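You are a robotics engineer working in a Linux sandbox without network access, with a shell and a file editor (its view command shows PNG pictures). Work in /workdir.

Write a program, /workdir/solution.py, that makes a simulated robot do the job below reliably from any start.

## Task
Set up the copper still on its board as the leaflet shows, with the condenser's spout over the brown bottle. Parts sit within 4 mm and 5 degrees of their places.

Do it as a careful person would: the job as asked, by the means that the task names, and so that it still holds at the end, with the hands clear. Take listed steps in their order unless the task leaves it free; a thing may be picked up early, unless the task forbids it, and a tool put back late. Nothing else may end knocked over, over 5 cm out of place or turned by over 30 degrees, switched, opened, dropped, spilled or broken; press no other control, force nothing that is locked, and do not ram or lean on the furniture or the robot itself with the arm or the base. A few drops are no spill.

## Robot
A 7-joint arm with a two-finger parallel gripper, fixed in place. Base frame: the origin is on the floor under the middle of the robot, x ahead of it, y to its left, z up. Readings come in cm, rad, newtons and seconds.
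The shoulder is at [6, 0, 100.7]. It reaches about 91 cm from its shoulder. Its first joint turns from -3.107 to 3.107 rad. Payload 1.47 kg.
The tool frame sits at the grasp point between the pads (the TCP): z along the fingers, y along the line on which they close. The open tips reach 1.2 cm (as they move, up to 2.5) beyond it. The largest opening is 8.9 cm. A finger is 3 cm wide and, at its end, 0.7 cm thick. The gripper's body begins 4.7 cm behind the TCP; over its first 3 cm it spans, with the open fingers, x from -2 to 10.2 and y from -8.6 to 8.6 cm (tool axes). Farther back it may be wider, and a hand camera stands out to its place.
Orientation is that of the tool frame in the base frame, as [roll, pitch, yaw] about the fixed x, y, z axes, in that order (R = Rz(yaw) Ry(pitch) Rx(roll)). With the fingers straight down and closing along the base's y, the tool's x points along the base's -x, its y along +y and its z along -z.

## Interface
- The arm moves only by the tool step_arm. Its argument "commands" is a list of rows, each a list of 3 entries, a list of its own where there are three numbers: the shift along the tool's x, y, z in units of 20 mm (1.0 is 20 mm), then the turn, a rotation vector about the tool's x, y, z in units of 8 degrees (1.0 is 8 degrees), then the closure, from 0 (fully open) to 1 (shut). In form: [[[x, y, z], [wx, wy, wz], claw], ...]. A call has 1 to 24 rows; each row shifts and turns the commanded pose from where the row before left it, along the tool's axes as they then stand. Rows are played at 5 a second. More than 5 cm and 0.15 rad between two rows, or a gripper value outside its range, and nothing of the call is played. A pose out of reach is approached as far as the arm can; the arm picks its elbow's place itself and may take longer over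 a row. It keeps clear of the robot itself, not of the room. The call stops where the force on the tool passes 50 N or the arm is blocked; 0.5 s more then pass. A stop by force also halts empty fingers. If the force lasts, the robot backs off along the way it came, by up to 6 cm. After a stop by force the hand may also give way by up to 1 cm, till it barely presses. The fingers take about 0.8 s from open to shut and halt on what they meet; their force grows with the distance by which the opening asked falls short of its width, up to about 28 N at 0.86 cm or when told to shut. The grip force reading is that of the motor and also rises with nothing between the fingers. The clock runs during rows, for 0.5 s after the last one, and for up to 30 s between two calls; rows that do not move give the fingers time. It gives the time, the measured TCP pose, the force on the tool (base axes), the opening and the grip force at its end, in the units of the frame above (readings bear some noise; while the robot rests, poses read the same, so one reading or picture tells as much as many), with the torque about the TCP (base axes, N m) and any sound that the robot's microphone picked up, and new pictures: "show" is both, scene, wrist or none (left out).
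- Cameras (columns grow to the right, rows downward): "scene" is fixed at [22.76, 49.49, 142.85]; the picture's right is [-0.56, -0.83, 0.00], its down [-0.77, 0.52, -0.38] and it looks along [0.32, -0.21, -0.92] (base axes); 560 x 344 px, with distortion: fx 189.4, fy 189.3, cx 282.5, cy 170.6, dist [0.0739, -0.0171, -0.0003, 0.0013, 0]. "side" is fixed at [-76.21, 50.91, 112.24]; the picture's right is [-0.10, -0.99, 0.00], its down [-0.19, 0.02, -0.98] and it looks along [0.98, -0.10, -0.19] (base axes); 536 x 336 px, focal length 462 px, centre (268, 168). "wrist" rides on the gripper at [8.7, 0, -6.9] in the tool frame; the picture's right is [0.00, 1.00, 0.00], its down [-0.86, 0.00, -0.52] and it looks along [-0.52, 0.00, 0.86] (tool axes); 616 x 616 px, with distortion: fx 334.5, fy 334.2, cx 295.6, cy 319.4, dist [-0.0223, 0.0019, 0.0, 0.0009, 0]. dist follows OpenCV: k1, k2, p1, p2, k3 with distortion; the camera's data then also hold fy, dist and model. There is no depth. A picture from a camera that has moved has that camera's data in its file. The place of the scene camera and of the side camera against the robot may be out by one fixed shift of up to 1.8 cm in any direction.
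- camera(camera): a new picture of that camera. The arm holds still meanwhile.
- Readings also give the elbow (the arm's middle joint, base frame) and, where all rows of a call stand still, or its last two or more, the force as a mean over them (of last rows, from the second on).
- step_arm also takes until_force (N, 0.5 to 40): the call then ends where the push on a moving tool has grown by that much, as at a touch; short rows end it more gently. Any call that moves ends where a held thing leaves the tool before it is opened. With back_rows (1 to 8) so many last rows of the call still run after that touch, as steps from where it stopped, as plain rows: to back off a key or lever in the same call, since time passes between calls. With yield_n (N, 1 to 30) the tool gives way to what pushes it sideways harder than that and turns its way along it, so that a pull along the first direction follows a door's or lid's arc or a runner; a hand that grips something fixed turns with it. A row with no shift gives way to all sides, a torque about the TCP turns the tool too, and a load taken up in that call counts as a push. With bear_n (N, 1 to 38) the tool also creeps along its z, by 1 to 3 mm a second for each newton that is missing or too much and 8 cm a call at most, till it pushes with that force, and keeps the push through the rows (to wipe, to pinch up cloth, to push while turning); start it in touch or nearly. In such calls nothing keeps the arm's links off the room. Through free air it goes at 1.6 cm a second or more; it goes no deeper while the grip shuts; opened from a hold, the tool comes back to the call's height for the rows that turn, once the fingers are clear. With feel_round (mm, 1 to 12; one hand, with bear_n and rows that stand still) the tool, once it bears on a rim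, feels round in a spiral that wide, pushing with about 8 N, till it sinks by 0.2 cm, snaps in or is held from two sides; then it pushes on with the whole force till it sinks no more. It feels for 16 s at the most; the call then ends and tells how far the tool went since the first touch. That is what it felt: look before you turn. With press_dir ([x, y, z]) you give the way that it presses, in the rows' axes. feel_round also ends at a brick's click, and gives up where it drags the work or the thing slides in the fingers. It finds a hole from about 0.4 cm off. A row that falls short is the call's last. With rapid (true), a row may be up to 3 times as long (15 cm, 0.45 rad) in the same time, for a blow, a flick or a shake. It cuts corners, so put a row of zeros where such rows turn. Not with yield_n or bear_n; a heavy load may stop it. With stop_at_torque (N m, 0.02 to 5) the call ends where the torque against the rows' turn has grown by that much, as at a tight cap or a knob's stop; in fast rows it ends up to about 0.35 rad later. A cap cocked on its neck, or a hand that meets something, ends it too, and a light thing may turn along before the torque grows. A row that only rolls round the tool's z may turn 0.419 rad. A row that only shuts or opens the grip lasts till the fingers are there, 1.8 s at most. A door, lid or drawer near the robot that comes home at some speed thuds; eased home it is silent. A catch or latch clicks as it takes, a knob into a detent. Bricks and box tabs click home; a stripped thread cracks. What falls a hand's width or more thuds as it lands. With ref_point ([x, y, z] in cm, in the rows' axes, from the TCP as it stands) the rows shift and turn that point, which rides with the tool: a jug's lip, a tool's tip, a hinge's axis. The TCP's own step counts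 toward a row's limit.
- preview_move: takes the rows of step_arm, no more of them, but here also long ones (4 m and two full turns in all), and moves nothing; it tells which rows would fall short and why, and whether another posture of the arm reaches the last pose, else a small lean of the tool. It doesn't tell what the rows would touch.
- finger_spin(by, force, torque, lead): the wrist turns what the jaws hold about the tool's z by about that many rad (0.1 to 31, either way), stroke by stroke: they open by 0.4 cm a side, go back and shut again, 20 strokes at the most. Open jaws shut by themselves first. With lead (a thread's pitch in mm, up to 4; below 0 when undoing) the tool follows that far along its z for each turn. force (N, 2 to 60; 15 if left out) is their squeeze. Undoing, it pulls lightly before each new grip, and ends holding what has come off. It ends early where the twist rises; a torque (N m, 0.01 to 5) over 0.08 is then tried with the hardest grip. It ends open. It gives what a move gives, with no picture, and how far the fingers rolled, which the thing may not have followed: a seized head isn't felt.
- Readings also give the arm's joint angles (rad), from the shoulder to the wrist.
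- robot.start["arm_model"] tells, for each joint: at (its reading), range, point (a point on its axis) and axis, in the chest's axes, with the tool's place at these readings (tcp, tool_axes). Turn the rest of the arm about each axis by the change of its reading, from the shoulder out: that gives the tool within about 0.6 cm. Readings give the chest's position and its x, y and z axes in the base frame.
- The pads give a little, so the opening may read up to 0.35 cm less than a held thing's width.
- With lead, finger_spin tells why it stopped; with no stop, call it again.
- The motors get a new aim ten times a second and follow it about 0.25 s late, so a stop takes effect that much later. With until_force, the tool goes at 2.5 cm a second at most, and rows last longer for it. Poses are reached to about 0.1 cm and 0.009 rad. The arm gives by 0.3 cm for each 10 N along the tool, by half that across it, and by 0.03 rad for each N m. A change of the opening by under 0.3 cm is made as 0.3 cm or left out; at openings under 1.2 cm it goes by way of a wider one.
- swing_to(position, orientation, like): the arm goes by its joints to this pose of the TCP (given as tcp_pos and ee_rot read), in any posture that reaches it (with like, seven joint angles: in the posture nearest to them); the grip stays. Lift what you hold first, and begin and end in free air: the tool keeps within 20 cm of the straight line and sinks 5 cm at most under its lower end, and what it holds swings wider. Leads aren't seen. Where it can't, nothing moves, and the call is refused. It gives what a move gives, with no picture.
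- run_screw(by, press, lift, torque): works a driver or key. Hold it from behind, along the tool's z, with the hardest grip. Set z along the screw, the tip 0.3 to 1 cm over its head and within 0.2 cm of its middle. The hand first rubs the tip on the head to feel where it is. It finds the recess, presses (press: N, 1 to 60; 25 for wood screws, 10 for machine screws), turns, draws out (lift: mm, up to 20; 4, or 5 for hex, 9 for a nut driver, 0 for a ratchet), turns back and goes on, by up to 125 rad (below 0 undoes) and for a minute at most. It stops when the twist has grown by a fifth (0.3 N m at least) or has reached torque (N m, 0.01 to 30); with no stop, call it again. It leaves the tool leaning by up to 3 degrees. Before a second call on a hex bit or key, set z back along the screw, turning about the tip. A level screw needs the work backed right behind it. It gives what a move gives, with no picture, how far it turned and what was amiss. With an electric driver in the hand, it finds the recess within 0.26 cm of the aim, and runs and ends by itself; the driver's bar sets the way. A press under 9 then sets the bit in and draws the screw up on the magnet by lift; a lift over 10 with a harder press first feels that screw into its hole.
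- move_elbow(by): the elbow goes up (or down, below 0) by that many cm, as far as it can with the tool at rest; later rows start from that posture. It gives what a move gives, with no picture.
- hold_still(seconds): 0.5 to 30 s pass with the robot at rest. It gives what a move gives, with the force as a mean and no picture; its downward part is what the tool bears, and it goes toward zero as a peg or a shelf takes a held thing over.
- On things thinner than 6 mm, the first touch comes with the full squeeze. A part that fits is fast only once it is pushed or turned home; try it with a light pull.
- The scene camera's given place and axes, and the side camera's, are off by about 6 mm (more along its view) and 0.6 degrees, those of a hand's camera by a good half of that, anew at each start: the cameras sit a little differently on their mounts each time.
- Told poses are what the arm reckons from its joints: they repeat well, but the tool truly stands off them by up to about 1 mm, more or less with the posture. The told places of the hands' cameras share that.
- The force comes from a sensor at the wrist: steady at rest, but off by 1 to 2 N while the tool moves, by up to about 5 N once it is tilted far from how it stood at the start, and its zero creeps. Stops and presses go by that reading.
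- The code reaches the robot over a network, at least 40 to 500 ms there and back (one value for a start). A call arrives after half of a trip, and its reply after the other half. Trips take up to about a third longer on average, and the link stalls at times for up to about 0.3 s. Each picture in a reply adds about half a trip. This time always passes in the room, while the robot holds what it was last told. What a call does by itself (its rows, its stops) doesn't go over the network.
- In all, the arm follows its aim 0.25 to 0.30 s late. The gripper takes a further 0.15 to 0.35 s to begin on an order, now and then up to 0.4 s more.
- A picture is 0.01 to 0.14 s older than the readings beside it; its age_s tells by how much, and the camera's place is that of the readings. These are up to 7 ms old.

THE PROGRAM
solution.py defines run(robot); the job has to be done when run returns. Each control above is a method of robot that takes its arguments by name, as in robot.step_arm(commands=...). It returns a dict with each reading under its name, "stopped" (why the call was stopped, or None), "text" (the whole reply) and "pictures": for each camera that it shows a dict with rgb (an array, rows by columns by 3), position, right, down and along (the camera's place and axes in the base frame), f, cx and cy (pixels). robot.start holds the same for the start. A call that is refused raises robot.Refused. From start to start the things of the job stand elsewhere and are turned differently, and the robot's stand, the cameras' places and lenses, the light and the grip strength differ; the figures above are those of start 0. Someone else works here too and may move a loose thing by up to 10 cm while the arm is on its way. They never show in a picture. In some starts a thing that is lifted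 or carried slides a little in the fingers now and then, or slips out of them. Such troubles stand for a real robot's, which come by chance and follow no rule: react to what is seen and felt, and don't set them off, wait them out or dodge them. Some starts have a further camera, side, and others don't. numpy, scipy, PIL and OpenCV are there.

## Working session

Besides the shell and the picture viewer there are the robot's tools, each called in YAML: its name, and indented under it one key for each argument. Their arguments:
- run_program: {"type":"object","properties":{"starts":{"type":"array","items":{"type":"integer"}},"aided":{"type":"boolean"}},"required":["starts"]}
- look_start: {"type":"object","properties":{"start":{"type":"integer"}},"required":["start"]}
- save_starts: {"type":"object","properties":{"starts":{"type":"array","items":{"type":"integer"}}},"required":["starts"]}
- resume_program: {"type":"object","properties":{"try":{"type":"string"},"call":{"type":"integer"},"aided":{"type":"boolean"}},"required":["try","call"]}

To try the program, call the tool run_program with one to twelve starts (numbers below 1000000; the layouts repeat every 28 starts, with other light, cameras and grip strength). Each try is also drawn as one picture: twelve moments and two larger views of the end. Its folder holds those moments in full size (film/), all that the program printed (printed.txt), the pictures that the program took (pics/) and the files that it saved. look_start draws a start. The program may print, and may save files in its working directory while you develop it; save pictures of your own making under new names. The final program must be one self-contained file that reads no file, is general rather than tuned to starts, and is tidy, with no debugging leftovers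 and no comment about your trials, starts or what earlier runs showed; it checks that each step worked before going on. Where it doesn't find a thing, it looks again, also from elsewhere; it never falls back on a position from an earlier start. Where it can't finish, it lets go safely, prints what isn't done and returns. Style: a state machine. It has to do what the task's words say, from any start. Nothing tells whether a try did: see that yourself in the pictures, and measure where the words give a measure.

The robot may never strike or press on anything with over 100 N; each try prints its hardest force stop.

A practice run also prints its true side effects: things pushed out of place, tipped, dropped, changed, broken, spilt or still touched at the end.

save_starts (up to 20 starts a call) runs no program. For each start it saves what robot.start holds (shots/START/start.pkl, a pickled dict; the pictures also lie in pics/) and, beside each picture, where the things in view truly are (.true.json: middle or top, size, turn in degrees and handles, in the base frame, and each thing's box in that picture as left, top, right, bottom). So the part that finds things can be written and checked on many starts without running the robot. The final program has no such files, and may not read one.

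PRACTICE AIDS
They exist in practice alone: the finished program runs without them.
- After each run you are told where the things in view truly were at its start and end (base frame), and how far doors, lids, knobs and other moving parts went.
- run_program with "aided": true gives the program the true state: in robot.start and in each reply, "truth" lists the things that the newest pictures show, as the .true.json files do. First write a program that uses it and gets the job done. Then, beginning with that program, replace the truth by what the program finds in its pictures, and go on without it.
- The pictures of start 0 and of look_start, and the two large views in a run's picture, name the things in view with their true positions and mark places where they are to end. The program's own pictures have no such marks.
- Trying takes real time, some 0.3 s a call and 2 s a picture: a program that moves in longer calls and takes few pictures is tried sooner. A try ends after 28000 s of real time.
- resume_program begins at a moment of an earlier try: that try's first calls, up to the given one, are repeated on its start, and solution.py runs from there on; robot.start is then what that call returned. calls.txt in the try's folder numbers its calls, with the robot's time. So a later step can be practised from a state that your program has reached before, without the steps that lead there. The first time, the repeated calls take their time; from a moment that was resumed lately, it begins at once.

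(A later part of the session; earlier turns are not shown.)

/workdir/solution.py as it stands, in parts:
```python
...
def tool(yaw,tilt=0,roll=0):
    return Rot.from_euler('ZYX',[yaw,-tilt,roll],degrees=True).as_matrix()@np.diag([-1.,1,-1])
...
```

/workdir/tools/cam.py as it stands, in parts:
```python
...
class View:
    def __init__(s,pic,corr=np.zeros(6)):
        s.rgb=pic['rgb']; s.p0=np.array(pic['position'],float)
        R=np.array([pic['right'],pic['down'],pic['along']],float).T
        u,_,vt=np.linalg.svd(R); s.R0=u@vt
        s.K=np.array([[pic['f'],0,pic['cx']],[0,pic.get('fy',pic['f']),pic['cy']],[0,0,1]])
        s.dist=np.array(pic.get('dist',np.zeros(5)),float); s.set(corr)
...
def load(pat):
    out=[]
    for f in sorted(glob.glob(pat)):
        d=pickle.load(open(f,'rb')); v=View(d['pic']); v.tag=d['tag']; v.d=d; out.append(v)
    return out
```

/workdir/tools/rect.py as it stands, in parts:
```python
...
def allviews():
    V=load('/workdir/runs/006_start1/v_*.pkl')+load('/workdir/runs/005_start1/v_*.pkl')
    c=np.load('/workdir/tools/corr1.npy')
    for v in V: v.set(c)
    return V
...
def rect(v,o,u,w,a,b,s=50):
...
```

View /workdir/view/a.jpg

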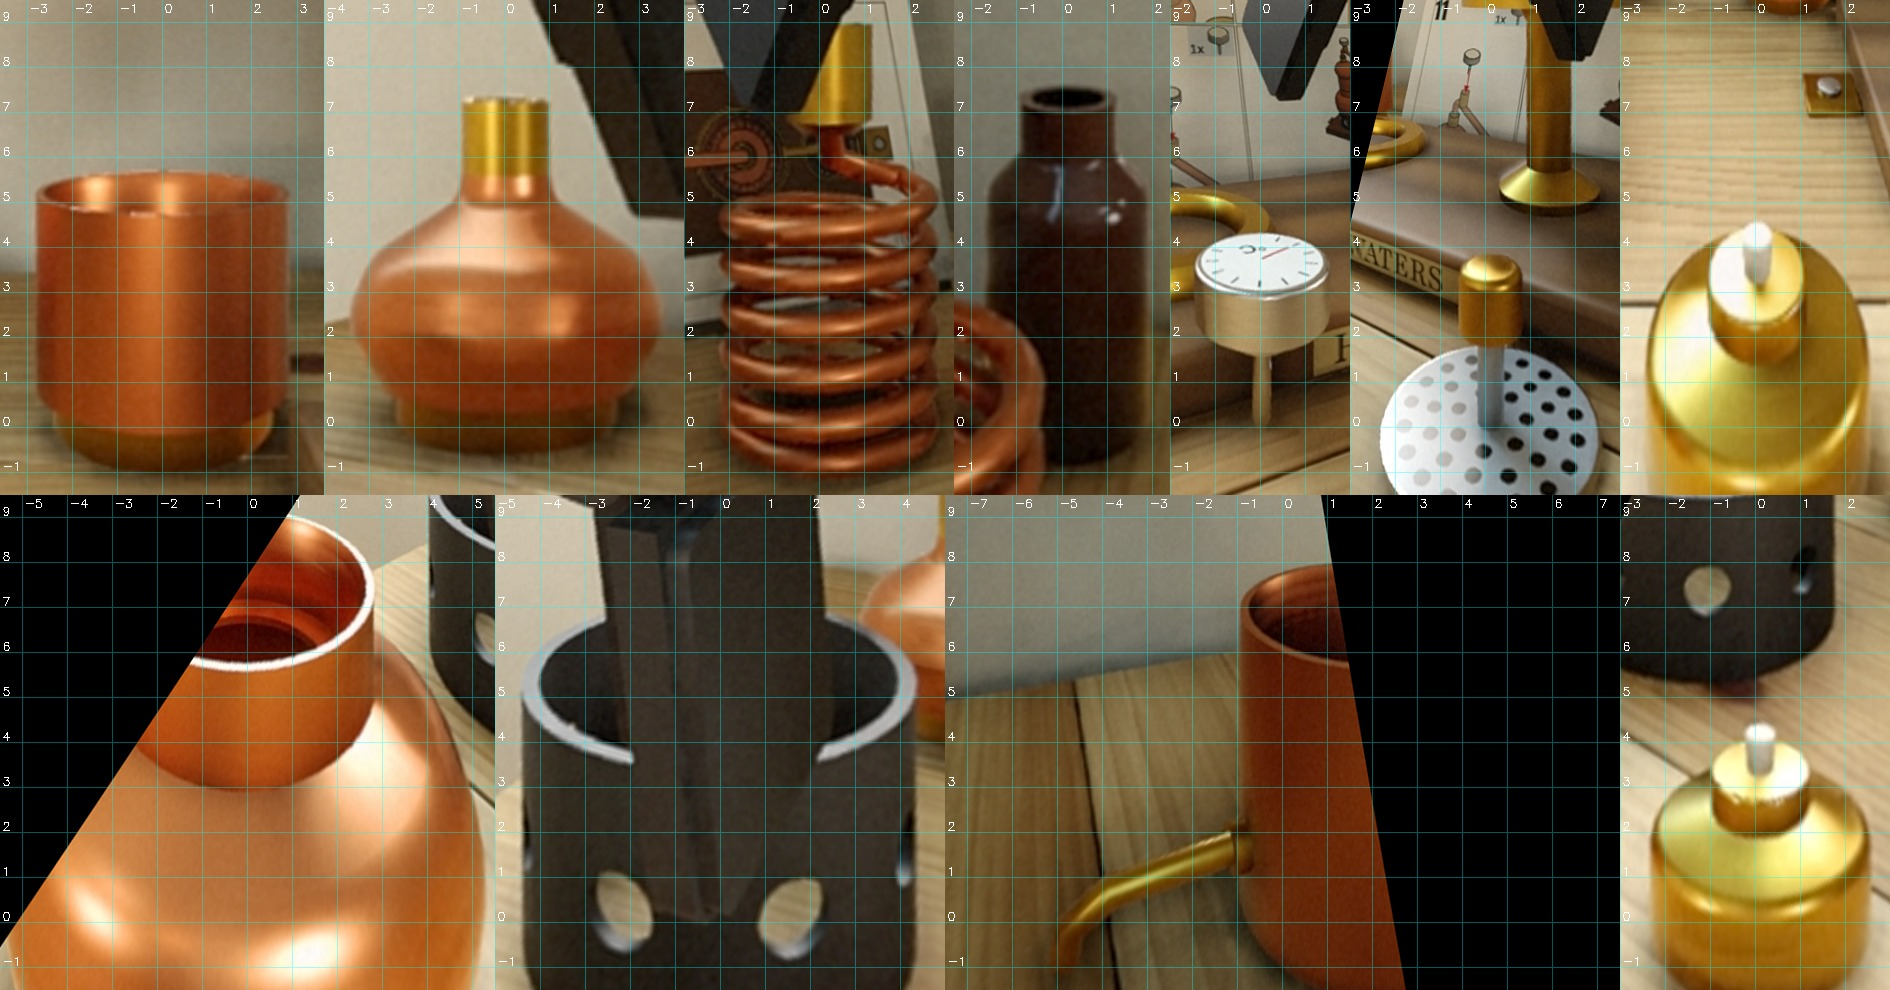

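```bash
cd /workdir; python3 - <<'E'
import sys; sys.path.insert(0,'/workdir/tools')
from rect import *
V=allviews()
for i,v in enumerate(V): print(i,v.tag,v.p.round(0),end='; ')
# plane x=32.8 (pipe), plane x=49.6 (board)
a=rect(V[20],[32.8,0,73],[0,-1,0],[0,0,1],(-10,14),(-1.5,14),40)
b=rect(V[15],[49.6,0,73],[0,-1,0],[0,0,1],(-4,20),(-1.5,14),40)
c=rect(V[12],[0,0,74.6],[0,-1,0],[1,0,0],(-16,18),(42,57),30)
d=rect(V[16],[49.6,0,73],[0,-1,0],[0,0,1],(-12,18),(-2,13),30)
cv2.imwrite('/workdir/view/a.jpg',np.vstack([np.hstack([a,b]),np.hstack([c,d])]),[1,92])
E
```

```text
0 sv [ 27.  14. 117.]; 1 sv [ 27. -14. 117.]; 2 sv [ 29.   0. 113.]; 3 sv [ 39.  -8. 107.]; 4 sv [ 39.   8. 107.]; 5 sv [ 43.  19. 108.]; 6 sv [ 44.  -3. 105.]; 7 sv [ 32. -12. 105.]; 8 sv [ 35. -18. 105.]; 9 sv [ 38.  -9. 107.]; 10 sv [ 36.  16. 108.]; 11 sv [ 35.  20. 102.]; 12 sv [ 40.   0. 104.]; 13 sv [ 35. -22. 102.]; 14 low [ 27. -27.  97.]; 15 low [ 30. -14.  83.]; 16 low [34. -5. 89.]; 17 low [32. 10. 82.]; 18 low [37. 17. 82.]; 19 low [39. 24. 86.]; 20 low [18.  0. 94.]; 21 low [ 31. -18. 102.]; 22 low [ 42. -10.  87.]; 23 low [ 41.  -2. 101.]; 24 claw [ 27.   0. 111.]; 25 claw [ 27.   0. 111.]; 26 claw [ 27.   0. 111.]; 27 claw [ 27.   0. 111.]; 28 leaf [ 44. -24.  93.]; 29 leaf [ 44. -14.  95.]; 30 leaf [44.  2. 93.]; 31 burner_top [37. 18. 92.]; 32 burner_obl [26. 18. 89.]; 33 ring_top [45. 29. 93.]; 34 ring_obl [35. 29. 90.]; 35 pot_top [32. 29. 96.]; 36 pot_obl [22. 29. 92.]; 37 sieve_top [38. -7. 91.]; 38 sieve_obl [27. -8. 93.]; 39 column_top [ 50.  14. 104.]; 40 column_obl [45. 16. 90.]; 41 head_top [ 55.  24. 105.]; 42 head_obl [47. 26. 91.]; 43 bottle_top [ 46. -30. 104.]; 44 bottle_obl [ 36. -31.  93.]; 45 cup_top [ 35. -24.  94.]; 46 cup_obl [ 25. -24.  91.]; 47 coil_top [ 47. -24.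  97.]; 48 coil_obl [ 36. -24.  93.]; 49 pipe_top [ 31.   0. 100.]; 50 pipe_obl [21.  0. 97.]; 51 thermometer_top [40.  6. 92.]; 52 thermometer_obl [30.  6. 93.]; 
```

View /workdir/view/a.jpg

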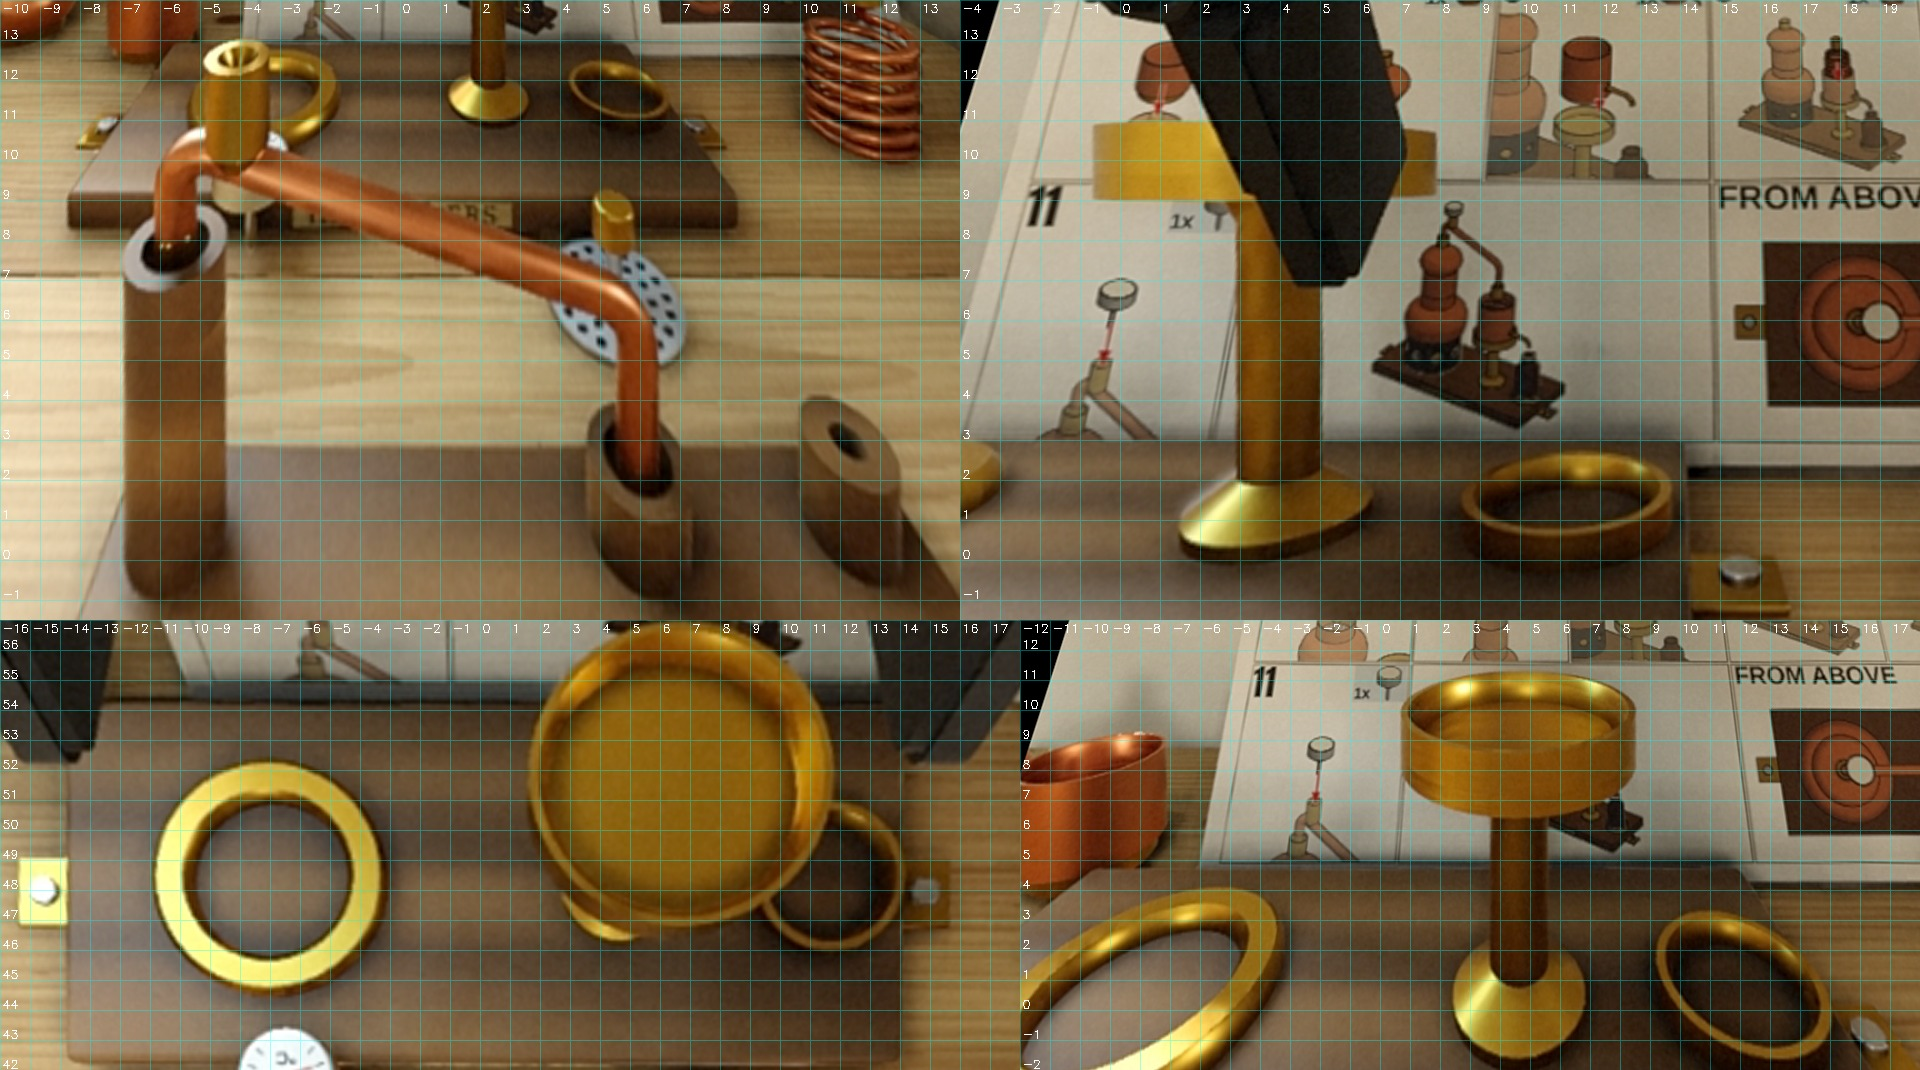

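```bash
cd /workdir; python3 - <<'E'
import sys; sys.path.insert(0,'/workdir/tools')
from rect import *
V=allviews()
def toolview(v):
    R=Rot.from_euler('xyz',v.d['rot']).as_matrix(); p=np.array(v.d['pos'])
    v.p=(v.p-p)@R; v.R=R.T@v.R; return v
o=[]
for i,w,sg in((19,8.87,1),(19,8.87,-1),(25,4.41,1)):
    v=toolview(allviews()[i]); o.append(rect(v,[0,sg*w/2,0],[1,0,0],[0,0,-1],(-4,4),(-3.5,7),50))
for i in (19,25,27):
    v=toolview(allviews()[i]); o.append(rect(v,[1.5,0,0],[0,1,0],[0,0,-1],(-8.5 if i==19 else 0,0 if i==19 else 7),(-3.5,7),50))
a=np.hstack(o)
cv2.imwrite('/workdir/view/a.jpg',cv2.resize((255*(a/255.)**0.7).astype(np.uint8),None,fx=.8,fy=.8,interpolation=cv2.INTER_AREA),[1,92])
E
```

```text
(no output)
```

View /workdir/view/a.jpg

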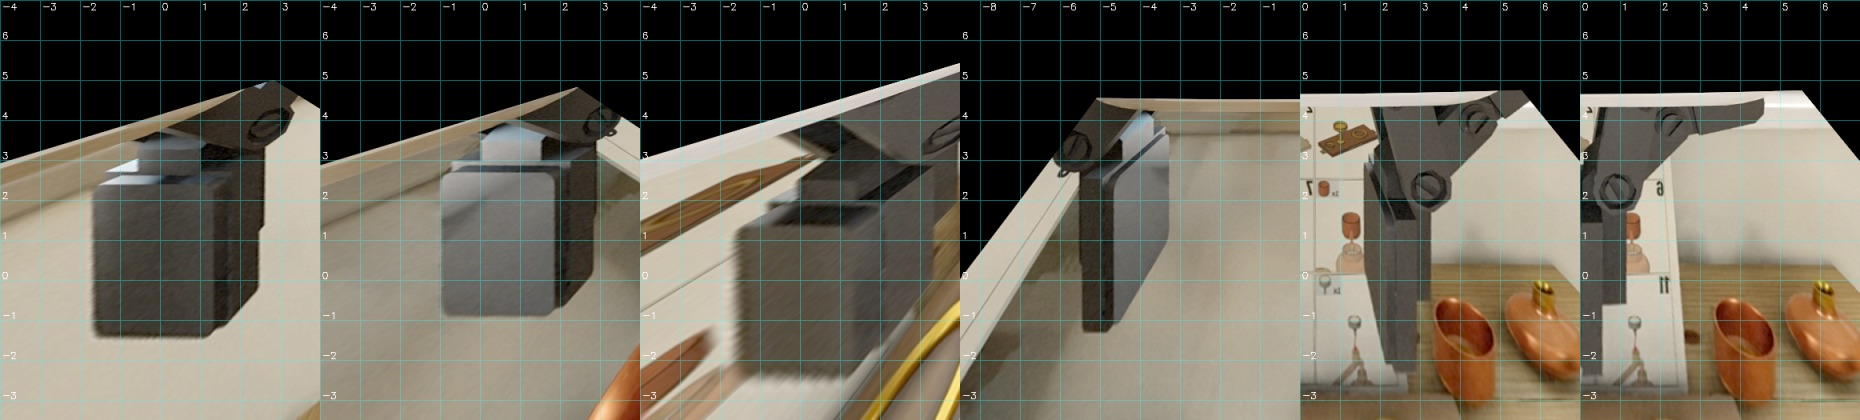

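View /workdir/runs/006_start1/film/10_96s.png

```text
The path /workdir/runs/006_start1/film/10_96s.png does not exist. Please provide a valid path.
```

```bash
mkdir -p /workdir/src; cd /workdir/src; cat > 10_geometry.py <<'E'
import itertools
from dataclasses import dataclass, field

import cv2
import numpy as np
from scipy.interpolate import CubicSpline
from scipy.optimize import least_squares
from scipy.spatial import ConvexHull
from scipy.spatial.transform import Rotation

# ---------------------------------------------------------------------------
# Geometry (cm and rad throughout)
# ---------------------------------------------------------------------------

UP = np.array([0.0, 0.0, 1.0])
rad = np.radians


def vec(*values):
    return np.array(values, float)


def norm(v):
    return np.sqrt(np.einsum("...i,...i->...", v, v))


def unit(v):
    return v / np.maximum(norm(v), 1e-9)[..., None]


def wrap(angle):
    return (angle + np.pi) % (2 * np.pi) - np.pi


def rotation(vector):
    return cv2.Rodrigues(np.asarray(vector, float))[0]


def angle_between(a, b):
    return float(np.arctan2(norm(np.cross(a, b)), a @ b))


def turn_onto(a, b):
    """The least rotation that takes direction a to direction b."""
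    axis = np.cross(a, b)
    if norm(axis) < 1e-6:
        axis = np.cross(a, vec(0.6, 0.8, 0.1))
    return rotation(unit(axis) * angle_between(a, b))


def level(heading, length=1.0):
    return length * vec(np.cos(heading), np.sin(heading), 0.0)


class Pose:
    def __init__(self, p=(0, 0, 0), R=None):
        self.p = np.array(p, float)
        self.R = np.eye(3) if R is None else np.array(R, float)

    @staticmethod
    def upright(p, yaw=0.0):
        return Pose(p, rotation(UP * yaw))

    def __call__(self, points):
        return np.asarray(points, float) @ self.R.T + self.p

    def __matmul__(self, other):
        return Pose(self(other.p), self.R @ other.R)

    def local(self, points):
        return (np.asarray(points, float) - self.p) @ self.R

    def inverse(self):
        return Pose(-self.p @ self.R, self.R.T)

    def shifted(self, by):
        return Pose(self.p + by, self.R)

    def turned(self, R, about):
        return Pose(about + R @ (self.p - about), R @ self.R)

    @property
    def axis(self):
        return self.R[:, 2]

    @property
    def yaw(self):
        return float(np.arctan2(self.R[1, 0], self.R[0, 0]))

    @property
    def lean(self):
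        return angle_between(self.axis, UP)


def subdivide(points, spacing):
    """A polyline with points added so that no piece is longer than spacing."""
    points = np.asarray(points, float)
    pieces = [np.linspace(a, b, int(np.ceil(norm(b - a) / spacing - 1e-6)), endpoint=False)
              for a, b in zip(points, points[1:])]
    return np.vstack(pieces + [points[-1:]])


def curve(*points):
    """A smooth line through the points."""
    points = np.array(points, float)
    length = np.r_[0, np.cumsum(norm(np.diff(points, axis=0)))]
    return list(CubicSpline(length, points)(np.linspace(0, length[-1], int(length[-1] / 0.3) + 2)))


def circles(rings, spacing):
    """Points round (radius, height) rings: the ring of each, and its way out and along."""
    counts = np.clip((2 * np.pi * rings[:, 0] / spacing).astype(int), 12, 72) * (rings[:, 0] > 0.05)
    ring = np.repeat(np.arange(len(rings)), counts)
    phi = np.concatenate([np.arange(n) * 2 * np.pi / max(n, 1) for n in counts])
    out = np.c_[np.cos(phi), np.sin(phi), 0 * phi]
    return out * rings[ring, :1] + UP * rings[ring, 1:], ring, out, np.cross(UP, out)


class Lathe:
    """A solid of revolution about z. Its (radius, height) outline runs up the outside."""

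    CELL = 0.025

    def __init__(self, material, outline, at=(0, 0, 0)):
        self.material, self.at = material, vec(*at)
        outline = np.array(outline, float)
        self.ring = subdivide(np.vstack([outline, outline[:1]]), 0.35)[:-1]
        step = np.roll(self.ring, -1, 0) - self.ring
        self.middle, self.way = self.ring + step / 2, unit(step)
        self.normal = self.way[:, ::-1] * [1, -1]
        self.corner = np.sum(self.way * np.roll(self.way, 1, 0), 1) < np.cos(rad(33))
        self.rim = circles(self.ring, 0.3)
        reach, low, high = outline[:, 0].max(), outline[:, 1].min(), outline[:, 1].max()
        self.box = self.at + [[-reach, -reach, low], [reach, reach, high]]
        self.origin = vec(0, low - 2)
        solid = np.zeros((int((high - low + 4) / self.CELL), int((reach + 2) / self.CELL)), np.uint8)
        cv2.fillPoly(solid, [np.round((outline - self.origin) / self.CELL).astype(np.int32)], 1)
        self.field = self.CELL * (cv2.distanceTransform(1 - solid, cv2.DIST_L2, 5)
                                  - np.maximum(cv2.distanceTransform(solid, cv2.DIST_L2, 5) - 1, 0))

    def distance(self, points):
        q = points - self.at
        cell = np.stack([np.hypot(q[..., 0], q[..., 1]), q[..., 2] - self.origin[1]], -1) / self.CELL
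        inside = np.clip(cell, 0, np.array(self.field.shape[::-1]) - 1)
        index = (inside + 0.5).astype(int)
        return self.field[index[..., 1], index[..., 0]] + norm(cell - inside) * self.CELL

    def contour(self, eye):
        """Points and tangents of the rims and of the outline seen from eye."""
        eye = eye - self.at
        points, ring, out, along = self.rim
        offset = self.normal[:, 1] * (eye[2] - self.middle[:, 1]) - self.normal[:, 0] * self.middle[:, 0]
        toward = out @ eye
        after = self.normal[ring, 0] * toward + offset[ring] > 0
        before = self.normal[ring - 1, 0] * toward + offset[ring - 1] > 0
        shown = np.where(self.corner[ring], after | before, after != before)
        cosine = -offset / np.maximum(self.normal[:, 0] * np.hypot(eye[0], eye[1]), 1e-6)
        side = np.tile(np.flatnonzero((np.abs(cosine) < 1) & (self.normal[:, 0] > 0.2)), 2)
        phi = np.arctan2(eye[1], eye[0]) + np.arccos(cosine[side]) * np.repeat([1, -1], len(side) // 2)
        out = np.c_[np.cos(phi), np.sin(phi), 0 * phi]
        limb = out * self.middle[side, :1] + UP * self.middle[side, 1:]
        return (np.vstack([points[shown], limb]) + self.at,
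                np.vstack([along[shown], out * self.way[side, :1] + UP * self.way[side, 1:]]))

    def surface(self):
        points, ring, out, _ = circles(self.middle[::2], 0.7)
        normal = self.normal[::2][ring]
        return points + self.at, out * normal[:, :1] + UP * normal[:, 1:]


class Tube:
    """A round bar along a polyline."""

    def __init__(self, material, radius, line):
        self.material, self.radius, self.line = material, radius, np.array(line, float)
        dense = subdivide(self.line, 0.3)
        self.middle, self.way = (dense[1:] + dense[:-1]) / 2, unit(np.diff(dense, axis=0))
        self.box = np.array([self.line.min(0) - radius, self.line.max(0) + radius])

    def distance(self, points):
        start, step = self.line[:-1], np.diff(self.line, axis=0)
        q = points[..., None, :] - start
        share = np.clip(np.sum(q * step, -1) / np.sum(step * step, -1), 0, 1)
        return norm(q - share[..., None] * step).min(-1) - self.radius

    def contour(self, eye):
        across = unit(np.cross(self.way, eye - self.middle)) * self.radius
        return np.vstack([self.middle + across, self.middle - across]), np.vstack([self.way] * 2)

    def surface(self):
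        middle, way = self.middle[::2], self.way[::2]
        u = unit(np.cross(way, vec(0.01, 1, 0)))
        normal = np.vstack([np.cos(a) * u + np.sin(a) * np.cross(way, u) for a in np.arange(6) * np.pi / 3])
        return np.tile(middle, (6, 1)) + self.radius * normal, normal


class Block:
    """A box between two corners."""

    def __init__(self, material, low, high, spacing=0.6):
        self.material, self.box, self.spacing = material, np.sort(np.array([low, high], float), 0), spacing

    def distance(self, points):
        q = np.abs(points - self.box.mean(0)) - (self.box[1] - self.box[0]) / 2
        return norm(np.maximum(q, 0)) + np.minimum(q.max(-1), 0)

    def ticks(self, axis, spacing):
        edges = np.linspace(*self.box[:, axis], int(np.ceil(np.ptp(self.box[:, axis]) / spacing)) + 1)
        return (edges[1:] + edges[:-1]) / 2

    def contour(self, eye):
        lines = [np.array(list(itertools.product(
            *[self.ticks(k, self.spacing) if k == axis else self.box[:, k] for k in range(3)])))
            for axis in range(3)]
        return np.vstack(lines), np.repeat(np.eye(3), [len(line) for line in lines], 0)

    def surface(self):
        faces = [np.array(list(itertools.product(
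            *[[self.box[end, k]] if k == axis else self.ticks(k, 2 * self.spacing) for k in range(3)])))
            for end in range(2) for axis in range(3)]
        return np.vstack(faces), np.repeat(np.vstack([-np.eye(3), np.eye(3)]), [len(f) for f in faces], 0)


class Shape:
    """A rigid thing made of solids."""

    def __init__(self, *solids):
        self.solids = solids
        corners = np.vstack([solid.box for solid in solids])
        self.bounds = Block(None, corners.min(0), corners.max(0))
        self.centre = self.bounds.box.mean(0)
        self.height = self.bounds.box[1, 2]
        skins = [solid.surface() for solid in solids]
        points, normals = (np.vstack(column) for column in zip(*skins))
        materials = np.repeat([solid.material for solid in solids], [len(skin[0]) for skin in skins])
        bare = self.distance(points + 0.08 * normals) > 0.02
        self.skin, self.normals, self.materials = points[bare], normals[bare], materials[bare]

    def distance(self, points, within=0.3):
        """Signed distance to the surface, cut off at within."""
        flat = points.reshape(-1, 3)
        result = np.full(len(flat), float(within))
        for solid in self.solids:
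            near = np.flatnonzero(((flat > solid.box[0] - within) & (flat < solid.box[1] + within)).all(1))
            if len(near):
                result[near] = np.minimum(result[near], solid.distance(flat[near]))
        return result.reshape(points.shape[:-1])

    def hides(self, points, eye):
        """Which points this shape covers as seen from eye."""
        ray = unit(eye - points)
        with np.errstate(divide="ignore", invalid="ignore"):
            crossing = (self.bounds.box[:, None] - points) / ray
        enter = np.maximum(np.nanmax(crossing.min(0), 1), 0.1)
        leave = np.minimum(np.nanmin(crossing.max(0), 1), norm(eye - points))
        through = np.flatnonzero(leave > enter)
        hidden = np.zeros(len(points), bool)
        if len(through):
            steps = enter[through, None] + (leave - enter)[through, None] * np.linspace(0, 1, 40) ** 1.4
            probes = points[through, None] + steps[..., None] * ray[through, None]
            hidden[through] = self.distance(probes, 0.0).min(1) < -0.04
        return hidden

    def contour(self, eye):
        points, tangents = (np.vstack(column) for column in zip(*[s.contour(eye) for s in self.solids]))
        shown = ~self.hides(points, eye) & (self.distance(points, 0.0) > -0.04)
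        return points[shown], tangents[shown]

    def face(self, eye):
        """Surface points seen from eye: place, material and the area each shows."""
        area = np.sum(self.normals * unit(eye - self.skin), 1)
        front = np.flatnonzero(area > 0.25)
        front = front[~self.hides(self.skin[front], eye)]
        return self.skin[front], self.materials[front], area[front]
E
cat > 20_kit.py <<'E'


# ---------------------------------------------------------------------------
# The kit. Each shape has its origin in the middle of its foot and z up.
# ---------------------------------------------------------------------------

WOOD, WALNUT, COPPER, BRASS, IRON, GLASS, STEEL = range(7)


def rod(material, radius, low, high, at=(0, 0, 0)):
    return Lathe(material, [(0, low), (radius, low), (radius, high), (0, high)], at)


def sleeve(material, outer, inner, low, high, at=(0, 0, 0)):
    return Lathe(material, [(inner, low), (outer, low), (outer, high), (inner, high)], at)


BURNER = Shape(
    Lathe(BRASS, [(0, 0), (2.45, 0), (2.45, 1.8), (2.3, 2.05), (1.05, 2.6), (1.05, 3.4), (0, 3.4)]),
    rod(STEEL, 0.3, 3.4, 4.3))
BOTTLE = Shape(
    Lathe(GLASS, [(0, 0), (1.85, 0), (1.85, 5.0), (1.05, 6.2), (1.05, 7.2), (0.8, 7.2), (0.8, 5.0), (0, 5.0)]))
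STOVE = Shape(sleeve(IRON, 4.3, 3.95, 0, 5.6))
POT = Shape(
    Lathe(COPPER, [(0, 0), (3.7, 0), (3.7, 0.6),
                   *curve((4.3, 0.6), (4.85, 1.8), (5.0, 3.0), (4.5, 4.6), (2.85, 6.0)),
                   (2.85, 7.8), (2.6, 7.8), (2.6, 5.9), (2.0, 5.9), (2.0, 5.5), (4.5, 3.5), (3.5, 0.4), (0, 0.4)]))
SIEVE = Shape(
    rod(STEEL, 2.4, 0, 0.2), rod(STEEL, 0.3, 0.2, 2.2), rod(BRASS, 0.7, 2.2, 3.6))
COLUMN = Shape(
    sleeve(BRASS, 2.45, 2.0, 0, 0.8),
    Lathe(COPPER, [(2.0, 0.8), (2.85, 0.8), (2.85, 5.2), (2.6, 5.2), (2.6, 1.2), (2.0, 1.2)]))
HEAD = Shape(
    rod(BRASS, 2.45, 0, 0.8),
    Lathe(COPPER, [(0, 0.8), *curve((2.8, 0.8), (3.3, 1.8), (3.45, 2.6), (3.0, 3.6), (2.0, 4.4), (1.0, 5.1)),
                   (0.95, 5.7), (0, 5.7)]),
    sleeve(BRASS, 0.95, 0.75, 5.7, 7.2))
CUP = Shape(
    Lathe(COPPER, [(0, 0), (2.9, 0), (2.9, 6.6), (2.65, 6.6), (2.65, 0.3), (0, 0.3)]),
    Tube(BRASS, 0.3, [(2.9, 0, 1.8), (6.0, 0, 1.3), (6.7, 0, 0.9), (6.75, 0, 0.3)]))
COIL = Shape(
    sleeve(COPPER, 2.4, 1.8, 0, 5.6),
    Lathe(BRASS, [(0, 6.9), (0.95, 6.9), (0.95, 9.0), (0.75, 9.0), (0.65, 7.4), (0, 7.4)]))
PIPE = Shape(
    Tube(COPPER, 0.52, [(0, 0, 5.3), (0, 0, 8.6), (0.2, 0, 9.15), (0.7, 0, 9.4), (1.3, 0, 9.3), (10.8, 0, 5.8),
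                        (11.4, 0, 5.4), (11.6, 0, 4.8), (11.6, 0, 0.3)]),
    sleeve(BRASS, 0.8, 0.45, 9.4, 11.8, at=(1.55, 0, 0)))
DIAL = Shape(rod(STEEL, 0.22, 0, 2.4), rod(STEEL, 1.5, 2.4, 3.7))

# The board's frame: origin under its middle, y along it to the burner's ring, x to the leaflet.
BURNER_SEAT, CUP_SEAT, BOTTLE_SEAT = vec(0, 7.2, 1.6), vec(0, -4.4, 9.2), vec(0, -11.4, 1.6)
BOARD = Shape(
    Block(WALNUT, (-6.1, -14, 0), (6.1, 14, 1.6), 1.0),
    Lathe(BRASS, [(2.6, 0), (3.8, 0), (3.8, 0.4), (3.6, 0.7), (2.85, 0.7), (2.6, 0.4)], BURNER_SEAT),
    sleeve(BRASS, 2.35, 2.1, 0, 0.7, BOTTLE_SEAT),
    Lathe(BRASS, [(0, -7.6), (2.0, -7.6), (2.0, -7.2), (0.9, -6.6), (0.9, -0.6), (3.5, -0.6), (3.5, 1.0), (3.3, 1.0),
                  (3.05, 0.5), (3.05, 0), (0, 0)], CUP_SEAT))
E
cat > 30_camera.py <<'E'


# ---------------------------------------------------------------------------
# Pictures
# ---------------------------------------------------------------------------

BINS = 12


def sample(image, uv):
    """Values of an image between its pixels; uv has rows and columns of (u, v)."""
    return cv2.remap(image, uv.astype(np.float32), None, cv2.INTER_LINEAR, borderMode=cv2.BORDER_REPLICATE)


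def finger_reach(width):
    """How far the finger tips stand beyond the TCP: they swing on links as they shut."""
    return float(np.sqrt(5.5 ** 2 - (width / 2 - 0.89) ** 2) - 3.0)


class Mount:
    """How far the wrist camera truly sits from where it is said to be."""

    def __init__(self):
        self.error = np.zeros(6)

    def correct(self, told):
        return told @ Pose(self.error[3:], rotation(self.error[:3]))


class View:
    """One picture of the wrist camera."""

    def __init__(self, picture, tool, width, mount):
        self.rgb = np.ascontiguousarray(picture["rgb"])
        u, _, vt = np.linalg.svd(np.array([picture["right"], picture["down"], picture["along"]], float).T)
        self.told = Pose(picture["position"], u @ vt)
        self.K = np.array([[picture["f"], 0, picture["cx"]],
                           [0, picture.get("fy", picture["f"]), picture["cy"]], [0, 0, 1]], float)
        self.dist = np.array(picture.get("dist", np.zeros(5)), float)
        self.tool, self.width, self.mount = tool, width, mount
        self.maps = {}
        self.update()
        self.free = self.beside_hand()

    def update(self):
        self.pose = self.mount.correct(self.told)

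    def project(self, points):
        c = self.pose.local(points)
        depth = np.maximum(c[..., 2], 0.5)
        x, y = np.clip(c[..., 0] / depth, -2, 2), np.clip(c[..., 1] / depth, -2, 2)
        k1, k2, p1, p2 = self.dist[:4]
        r2 = x * x + y * y
        gain = 1 + r2 * (k1 + k2 * r2)
        u = self.K[0, 0] * (x * gain + 2 * p1 * x * y + p2 * (r2 + 2 * x * x)) + self.K[0, 2]
        v = self.K[1, 1] * (y * gain + p1 * (r2 + 2 * y * y) + 2 * p2 * x * y) + self.K[1, 2]
        return np.stack([np.where(c[..., 2] > 0.5, u, -1e3), v], -1)

    def rays(self, uv):
        """Lines of sight through pixels, in the camera's axes."""
        flat = cv2.undistortPoints(np.asarray(uv, float).reshape(-1, 1, 2), self.K, self.dist).reshape(-1, 2)
        return np.c_[flat, np.ones(len(flat))]

    def beside_hand(self):
        """The pixels that the hand leaves free."""
        free = np.zeros(self.rgb.shape[:2], np.uint8)
        free[3:-3, 3:-3] = 1
        half, tip = self.width / 2, finger_reach(self.width)
        covers = [[(x, y, z) for x in (-2, 2.1) for y in (-5, 5) for z in (-6.5, -4.4)]]
        for side in (-1, 1):
            covers.append([(x, side * (half + y), tip - z) for x in (-1.55, 1.55)
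                           for y, z in ((-0.05, -0.1), (0.75, -0.1), (1.15, 1.8), (1.15, 4), (-0.05, 4))])
            covers.append([(x, side * (half + y), tip - z) for x in (-1.9, 1.9)
                           for y, z in ((0, 3.8), (1.4, 3.8), (4, 6.3), (-1.5, 7.3))])
        for cover in covers:
            cv2.fillConvexPoly(free, cv2.convexHull(self.project(self.tool(cover)).astype(np.int32)), 0)
        return cv2.erode(free, np.ones((5, 5), np.uint8)).astype(bool)

    def pixel(self, uv):
        """Flat index of the nearest pixel."""
        rows, columns = self.free.shape
        return (np.clip(uv[..., 1] + 0.5, 0, rows - 1).astype(np.int32) * columns
                + np.clip(uv[..., 0] + 0.5, 0, columns - 1).astype(np.int32))

    def shows(self, uv):
        return self.free.ravel()[self.pixel(uv)]

    def gradients(self):
        """Colour gradients along u and v, as shares of the brightness nearby."""
        if "gradients" not in self.maps:
            image = cv2.GaussianBlur(self.rgb.astype(np.float32), (0, 0), 0.8)
            light = cv2.GaussianBlur(image.mean(2), (0, 0), 5)[..., None] + 30
            self.maps["gradients"] = [cv2.Sobel(image, cv2.CV_32F, *order) / (8 * light)
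                                      for order in ((1, 0), (0, 1))]
        return self.maps["gradients"]

    def edges(self):
        """For each of BINS directions, how much more of an edge each pixel is than its surroundings."""
        if "edges" not in self.maps:
            gu, gv = self.gradients()
            uu, vv, uv = (cv2.GaussianBlur((a * b).sum(2), (0, 0), 0.8) for a, b in ((gu, gu), (gv, gv), (gu, gv)))
            strength = np.hypot(uu - vv, 2 * uv)
            direction = np.arctan2(2 * uv, uu - vv)
            strength = strength / (strength + 0.04 ** 2) * self.free
            layers = []
            for k in range(BINS):
                layer = strength * np.maximum(np.cos(direction - np.float32(2 * np.pi * k / BINS)), 0) ** 3
                layer = (layer - cv2.blur(layer, (21, 21))) * self.free
                layers.append(np.clip(127 * layer, -127, 127).astype(np.int8).ravel())
            self.maps["edges"] = np.array(layers)
        return self.maps["edges"]

    def nearest_edge(self, uv, normal, reach):
        """Offset along the normal to the likeliest edge within reach pixels, and how clear it is."""
        steps = np.arange(-reach - 1, reach + 1.01, 0.5)
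        line = uv[:, None] + steps[:, None] * normal[:, None]
        gu, gv = (sample(g, line) for g in self.gradients())
        nu, nv = normal[:, :1, None], normal[:, 1:, None]
        across, along = np.sum((gu * nu + gv * nv) ** 2, 2), np.sum((gv * nu - gu * nv) ** 2, 2)
        profile = np.sqrt(across) * (across / (across + along + 1e-12)) ** 2
        left, centre, right = profile[:, :-2], profile[:, 1:-1], profile[:, 2:]
        clear = centre / (centre + 0.04) * ((centre >= left) & (centre > right))
        best = np.arange(len(uv)), np.argmax(clear * np.exp(-(steps[1:-1] / reach) ** 2), 1)
        bend = np.minimum(left[best] - 2 * centre[best] + right[best], -1e-9)
        return steps[1:-1][best[1]] + np.clip(0.25 * (left[best] - right[best]) / bend, -0.5, 0.5), clear[best]
E
cat > /workdir/tools/dev.py <<'E'
import glob, pickle, sys, os, time, json
import numpy as np
np.set_printoptions(precision=2,suppress=True,linewidth=170)
for _f in sorted(glob.glob('/workdir/src/[0-8]*.py')): exec(compile(open(_f).read(),_f,'exec'))
def views1():
    m=Mount(); m.error=np.load('/workdir/tools/corr1.npy'); V=[]
    for f in sorted(glob.glob('/workdir/runs/006_start1/v_*.pkl'))+sorted(glob.glob('/workdir/runs/005_start1/v_*.pkl')):
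        d=pickle.load(open(f,'rb')); w=[6.69,4.41,2.2,0][len(V)-24] if d['tag']=='claw' else 8.87
        v=View(d['pic'],Pose(d['pos'],Rotation.from_euler('xyz',d['rot']).as_matrix()),w,m); v.tag=d['tag']; V.append(v)
    return V
def overlay(v,things,size=300,centre=None,half=None,col=(0,255,0),gamma=0.8):
    P=[v.project(p(s.contour(p.local(v.pose.p))[0])) for s,p in things]; A=np.vstack(P) if P else np.zeros((1,2))
    c=(A.max(0)+A.min(0))/2 if centre is None else np.array(centre,float); h=max(np.ptp(A,axis=0).max()/2*1.15+4,12) if half is None else half
    k=size/(2*h); M=np.array([[-k,0,size/2+k*c[0]],[0,-k,size/2+k*c[1]]])
    im=cv2.warpAffine(v.rgb[:,:,::-1].copy(),M,(size,size),flags=cv2.INTER_CUBIC); im=(255*(im/255.)**gamma).astype(np.uint8)
    for q in P:
        for u,ok in zip(q@M[:,:2].T+M[:,2],v.shows(q)):
            if abs(u).max()<5000: cv2.circle(im,tuple((u*16).round().astype(int).tolist()),14,col if ok else (0,0,255),-1,cv2.LINE_AA,4)
    return im
def sheet(ims,n,path='/workdir/view/a.jpg'):
    ims=list(ims)
    while len(ims)%n: ims.append(ims[0]*0)
    cv2.imwrite(path,np.vstack([np.hstack(ims[i:i+n]) for i in range(0,len(ims),n)]),[1,90])
def label(im,t):
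    cv2.putText(im,str(t),(3,14),0,0.45,(0,0,0),3); cv2.putText(im,str(t),(3,14),0,0.45,(0,255,255),1); return im
E
cat > 40_fit.py <<'E'


# ---------------------------------------------------------------------------
# Fitting shapes to pictures
# ---------------------------------------------------------------------------

@dataclass
class Thing:
    shape: Shape
    pose: Pose

    @property
    def centre(self):
        return self.pose(self.shape.centre)

    def hides(self, points, eye):
        return self.shape.hides(self.pose.local(points), self.pose.local(eye))

    def distance(self, points, within):
        return self.shape.distance(self.pose.local(points), within)


def in_sight(view, points, others):
    seen = view.shows(view.project(points))
    for other in others:
        if seen.any():
            seen[seen] = ~other.hides(points[seen], view.pose.p)
    return seen


def visible_contour(view, thing, others=()):
    """The contour points that the view should show, in the thing's frame, and their normals in the picture."""
    points, tangents = thing.shape.contour(thing.pose.local(view.pose.p))
    seen = in_sight(view, thing.pose(points), others)
    points, tangents = points[seen], tangents[seen]
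    along = unit(view.project(thing.pose(points + 0.02 * tangents)) - view.project(thing.pose(points)))
    return points, along[:, ::-1] * [1, -1]


def moved(pose, change, pivot):
    """A pose shifted by change[:3] and turned about pivot by change[3:]."""
    return pose.turned(rotation(change[3:]), pivot).shifted(change[:3])


def refine(thing, views, slack, others=(), reaches=(5, 3, 3, 2, 2), axes=np.eye(3)):
    """Draw a thing's contour onto the edges nearby.

    slack tells how far it may shift along and turn about each of the axes."""
    spread = np.kron(np.eye(2), axes) * np.asarray(slack, float)
    contours = [(view, *visible_contour(view, thing, others)) for view in views]
    contours = [c for c in contours if len(c[1]) >= 8]
    amount, pose = np.zeros(6), thing.pose
    for reach in reaches if contours else ():
        rows, offsets, weights = [], [], []
        for view, points, normal in contours:
            placed = pose(points)
            uv = view.project(placed)
            offset, clear = view.nearest_edge(uv, normal, reach)
            push = np.stack([np.sum((view.project(placed + 0.01 * e) - uv) * normal, 1) for e in np.eye(3)], 1) / 0.01
            rows.append(np.c_[push, np.cross(placed - thing.centre, push)] @ spread)
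            offsets.append(offset)
            weights.append(clear ** 2)
        rows, offsets, weights = np.vstack(rows), np.concatenate(offsets), np.concatenate(weights)
        step = np.zeros(6)
        for _ in range(4):
            trust = 0.3 * weights / (1 + ((offsets - rows @ step) / (0.35 * reach)) ** 2)
            step = np.linalg.solve(rows.T @ (rows * trust[:, None]) + np.eye(6), rows.T @ (trust * offsets) - amount)
        amount += step
        pose = moved(thing.pose, spread @ amount, thing.centre)
    return Thing(thing.shape, pose)
E
cat > /workdir/tools/fit1.py <<'E'
exec(open('/workdir/tools/dev.py').read())
V=views1()
T=dict(burner=(BURNER,37.9,18.3,0),stove=(STOVE,46.7,28.8,0),pot=(POT,33.6,29.1,0),sieve=(SIEVE,39.3,-7.6,0),column=(COLUMN,56.8,16.3,0),head=(HEAD,58.8,26.1,0),bottle=(BOTTLE,47.5,-32.1,0),cup=(CUP,34.75,-24.4,0),coil=(COIL,48.4,-23.7,0),dial=(DIAL,41.7,6.1,0),board=(BOARD,48.25,0.1,0))
W={n:Thing(s,Pose.upright((x,y,73),a)) for n,(s,x,y,a) in T.items()}
W['pipe']=Thing(PIPE,Pose.upright((32.8,5.75,73.8),-np.pi/2))
for n in W:
    t=time.time(); o=[w for k,w in W.items() if k!=n]; p0=W[n].pose.p
    W[n]=refine(W[n],V[:24]+V[28:],[1,1,0,0,0,0.1 if n in('cup','board','pipe') else 0],o); print(n,W[n].pose.p,W[n].pose.p-p0,round(np.degrees(W[n].pose.yaw),2),round(time.time()-t,1))
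show=dict(burner=(31,32,20),stove=(33,34,19),pot=(35,36,23),sieve=(37,38,15),column=(39,40,18),head=(41,42,17),bottle=(44,28,22),cup=(45,46,22),coil=(47,48,15),dial=(51,52,17))
if __name__=='__main__':
    sheet([label(overlay(V[i],[(W[n].shape,W[n].pose)],330),n) for n in show for i in show[n]],6)
E
python3 /workdir/tools/fit1.py
```

```text
burner [37.89 18.25 73.  ] [-0.01 -0.05  0.  ] 0.0 0.7
stove [46.68 28.81 73.  ] [-0.02  0.01  0.  ] 0.0 0.2
pot [33.52 29.06 73.  ] [-0.08 -0.04  0.  ] 0.0 0.2
sieve [39.31 -7.68 73.  ] [ 0.01 -0.08  0.  ] 0.0 0.5
column [56.86 16.25 73.  ] [ 0.06 -0.05  0.  ] 0.0 0.2
head [58.89 26.06 73.  ] [ 0.09 -0.04  0.  ] 0.0 0.2
bottle [ 47.43 -32.28  73.  ] [-0.07 -0.18  0.  ] 0.0 0.1
cup [ 34.71 -24.54  73.  ] [-0.04 -0.14  0.  ] 0.08 0.1
coil [ 48.37 -23.86  73.  ] [-0.03 -0.16  0.  ] 0.0 0.1
dial [41.7   6.04 73.  ] [ 0.   -0.06  0.  ] 0.0 0.1
board [48.32 -0.17 73.  ] [ 0.07 -0.27  0.  ] -0.03 0.6
pipe [32.77  5.67 73.8 ] [-0.03 -0.08  0.  ] -89.9 0.2
```

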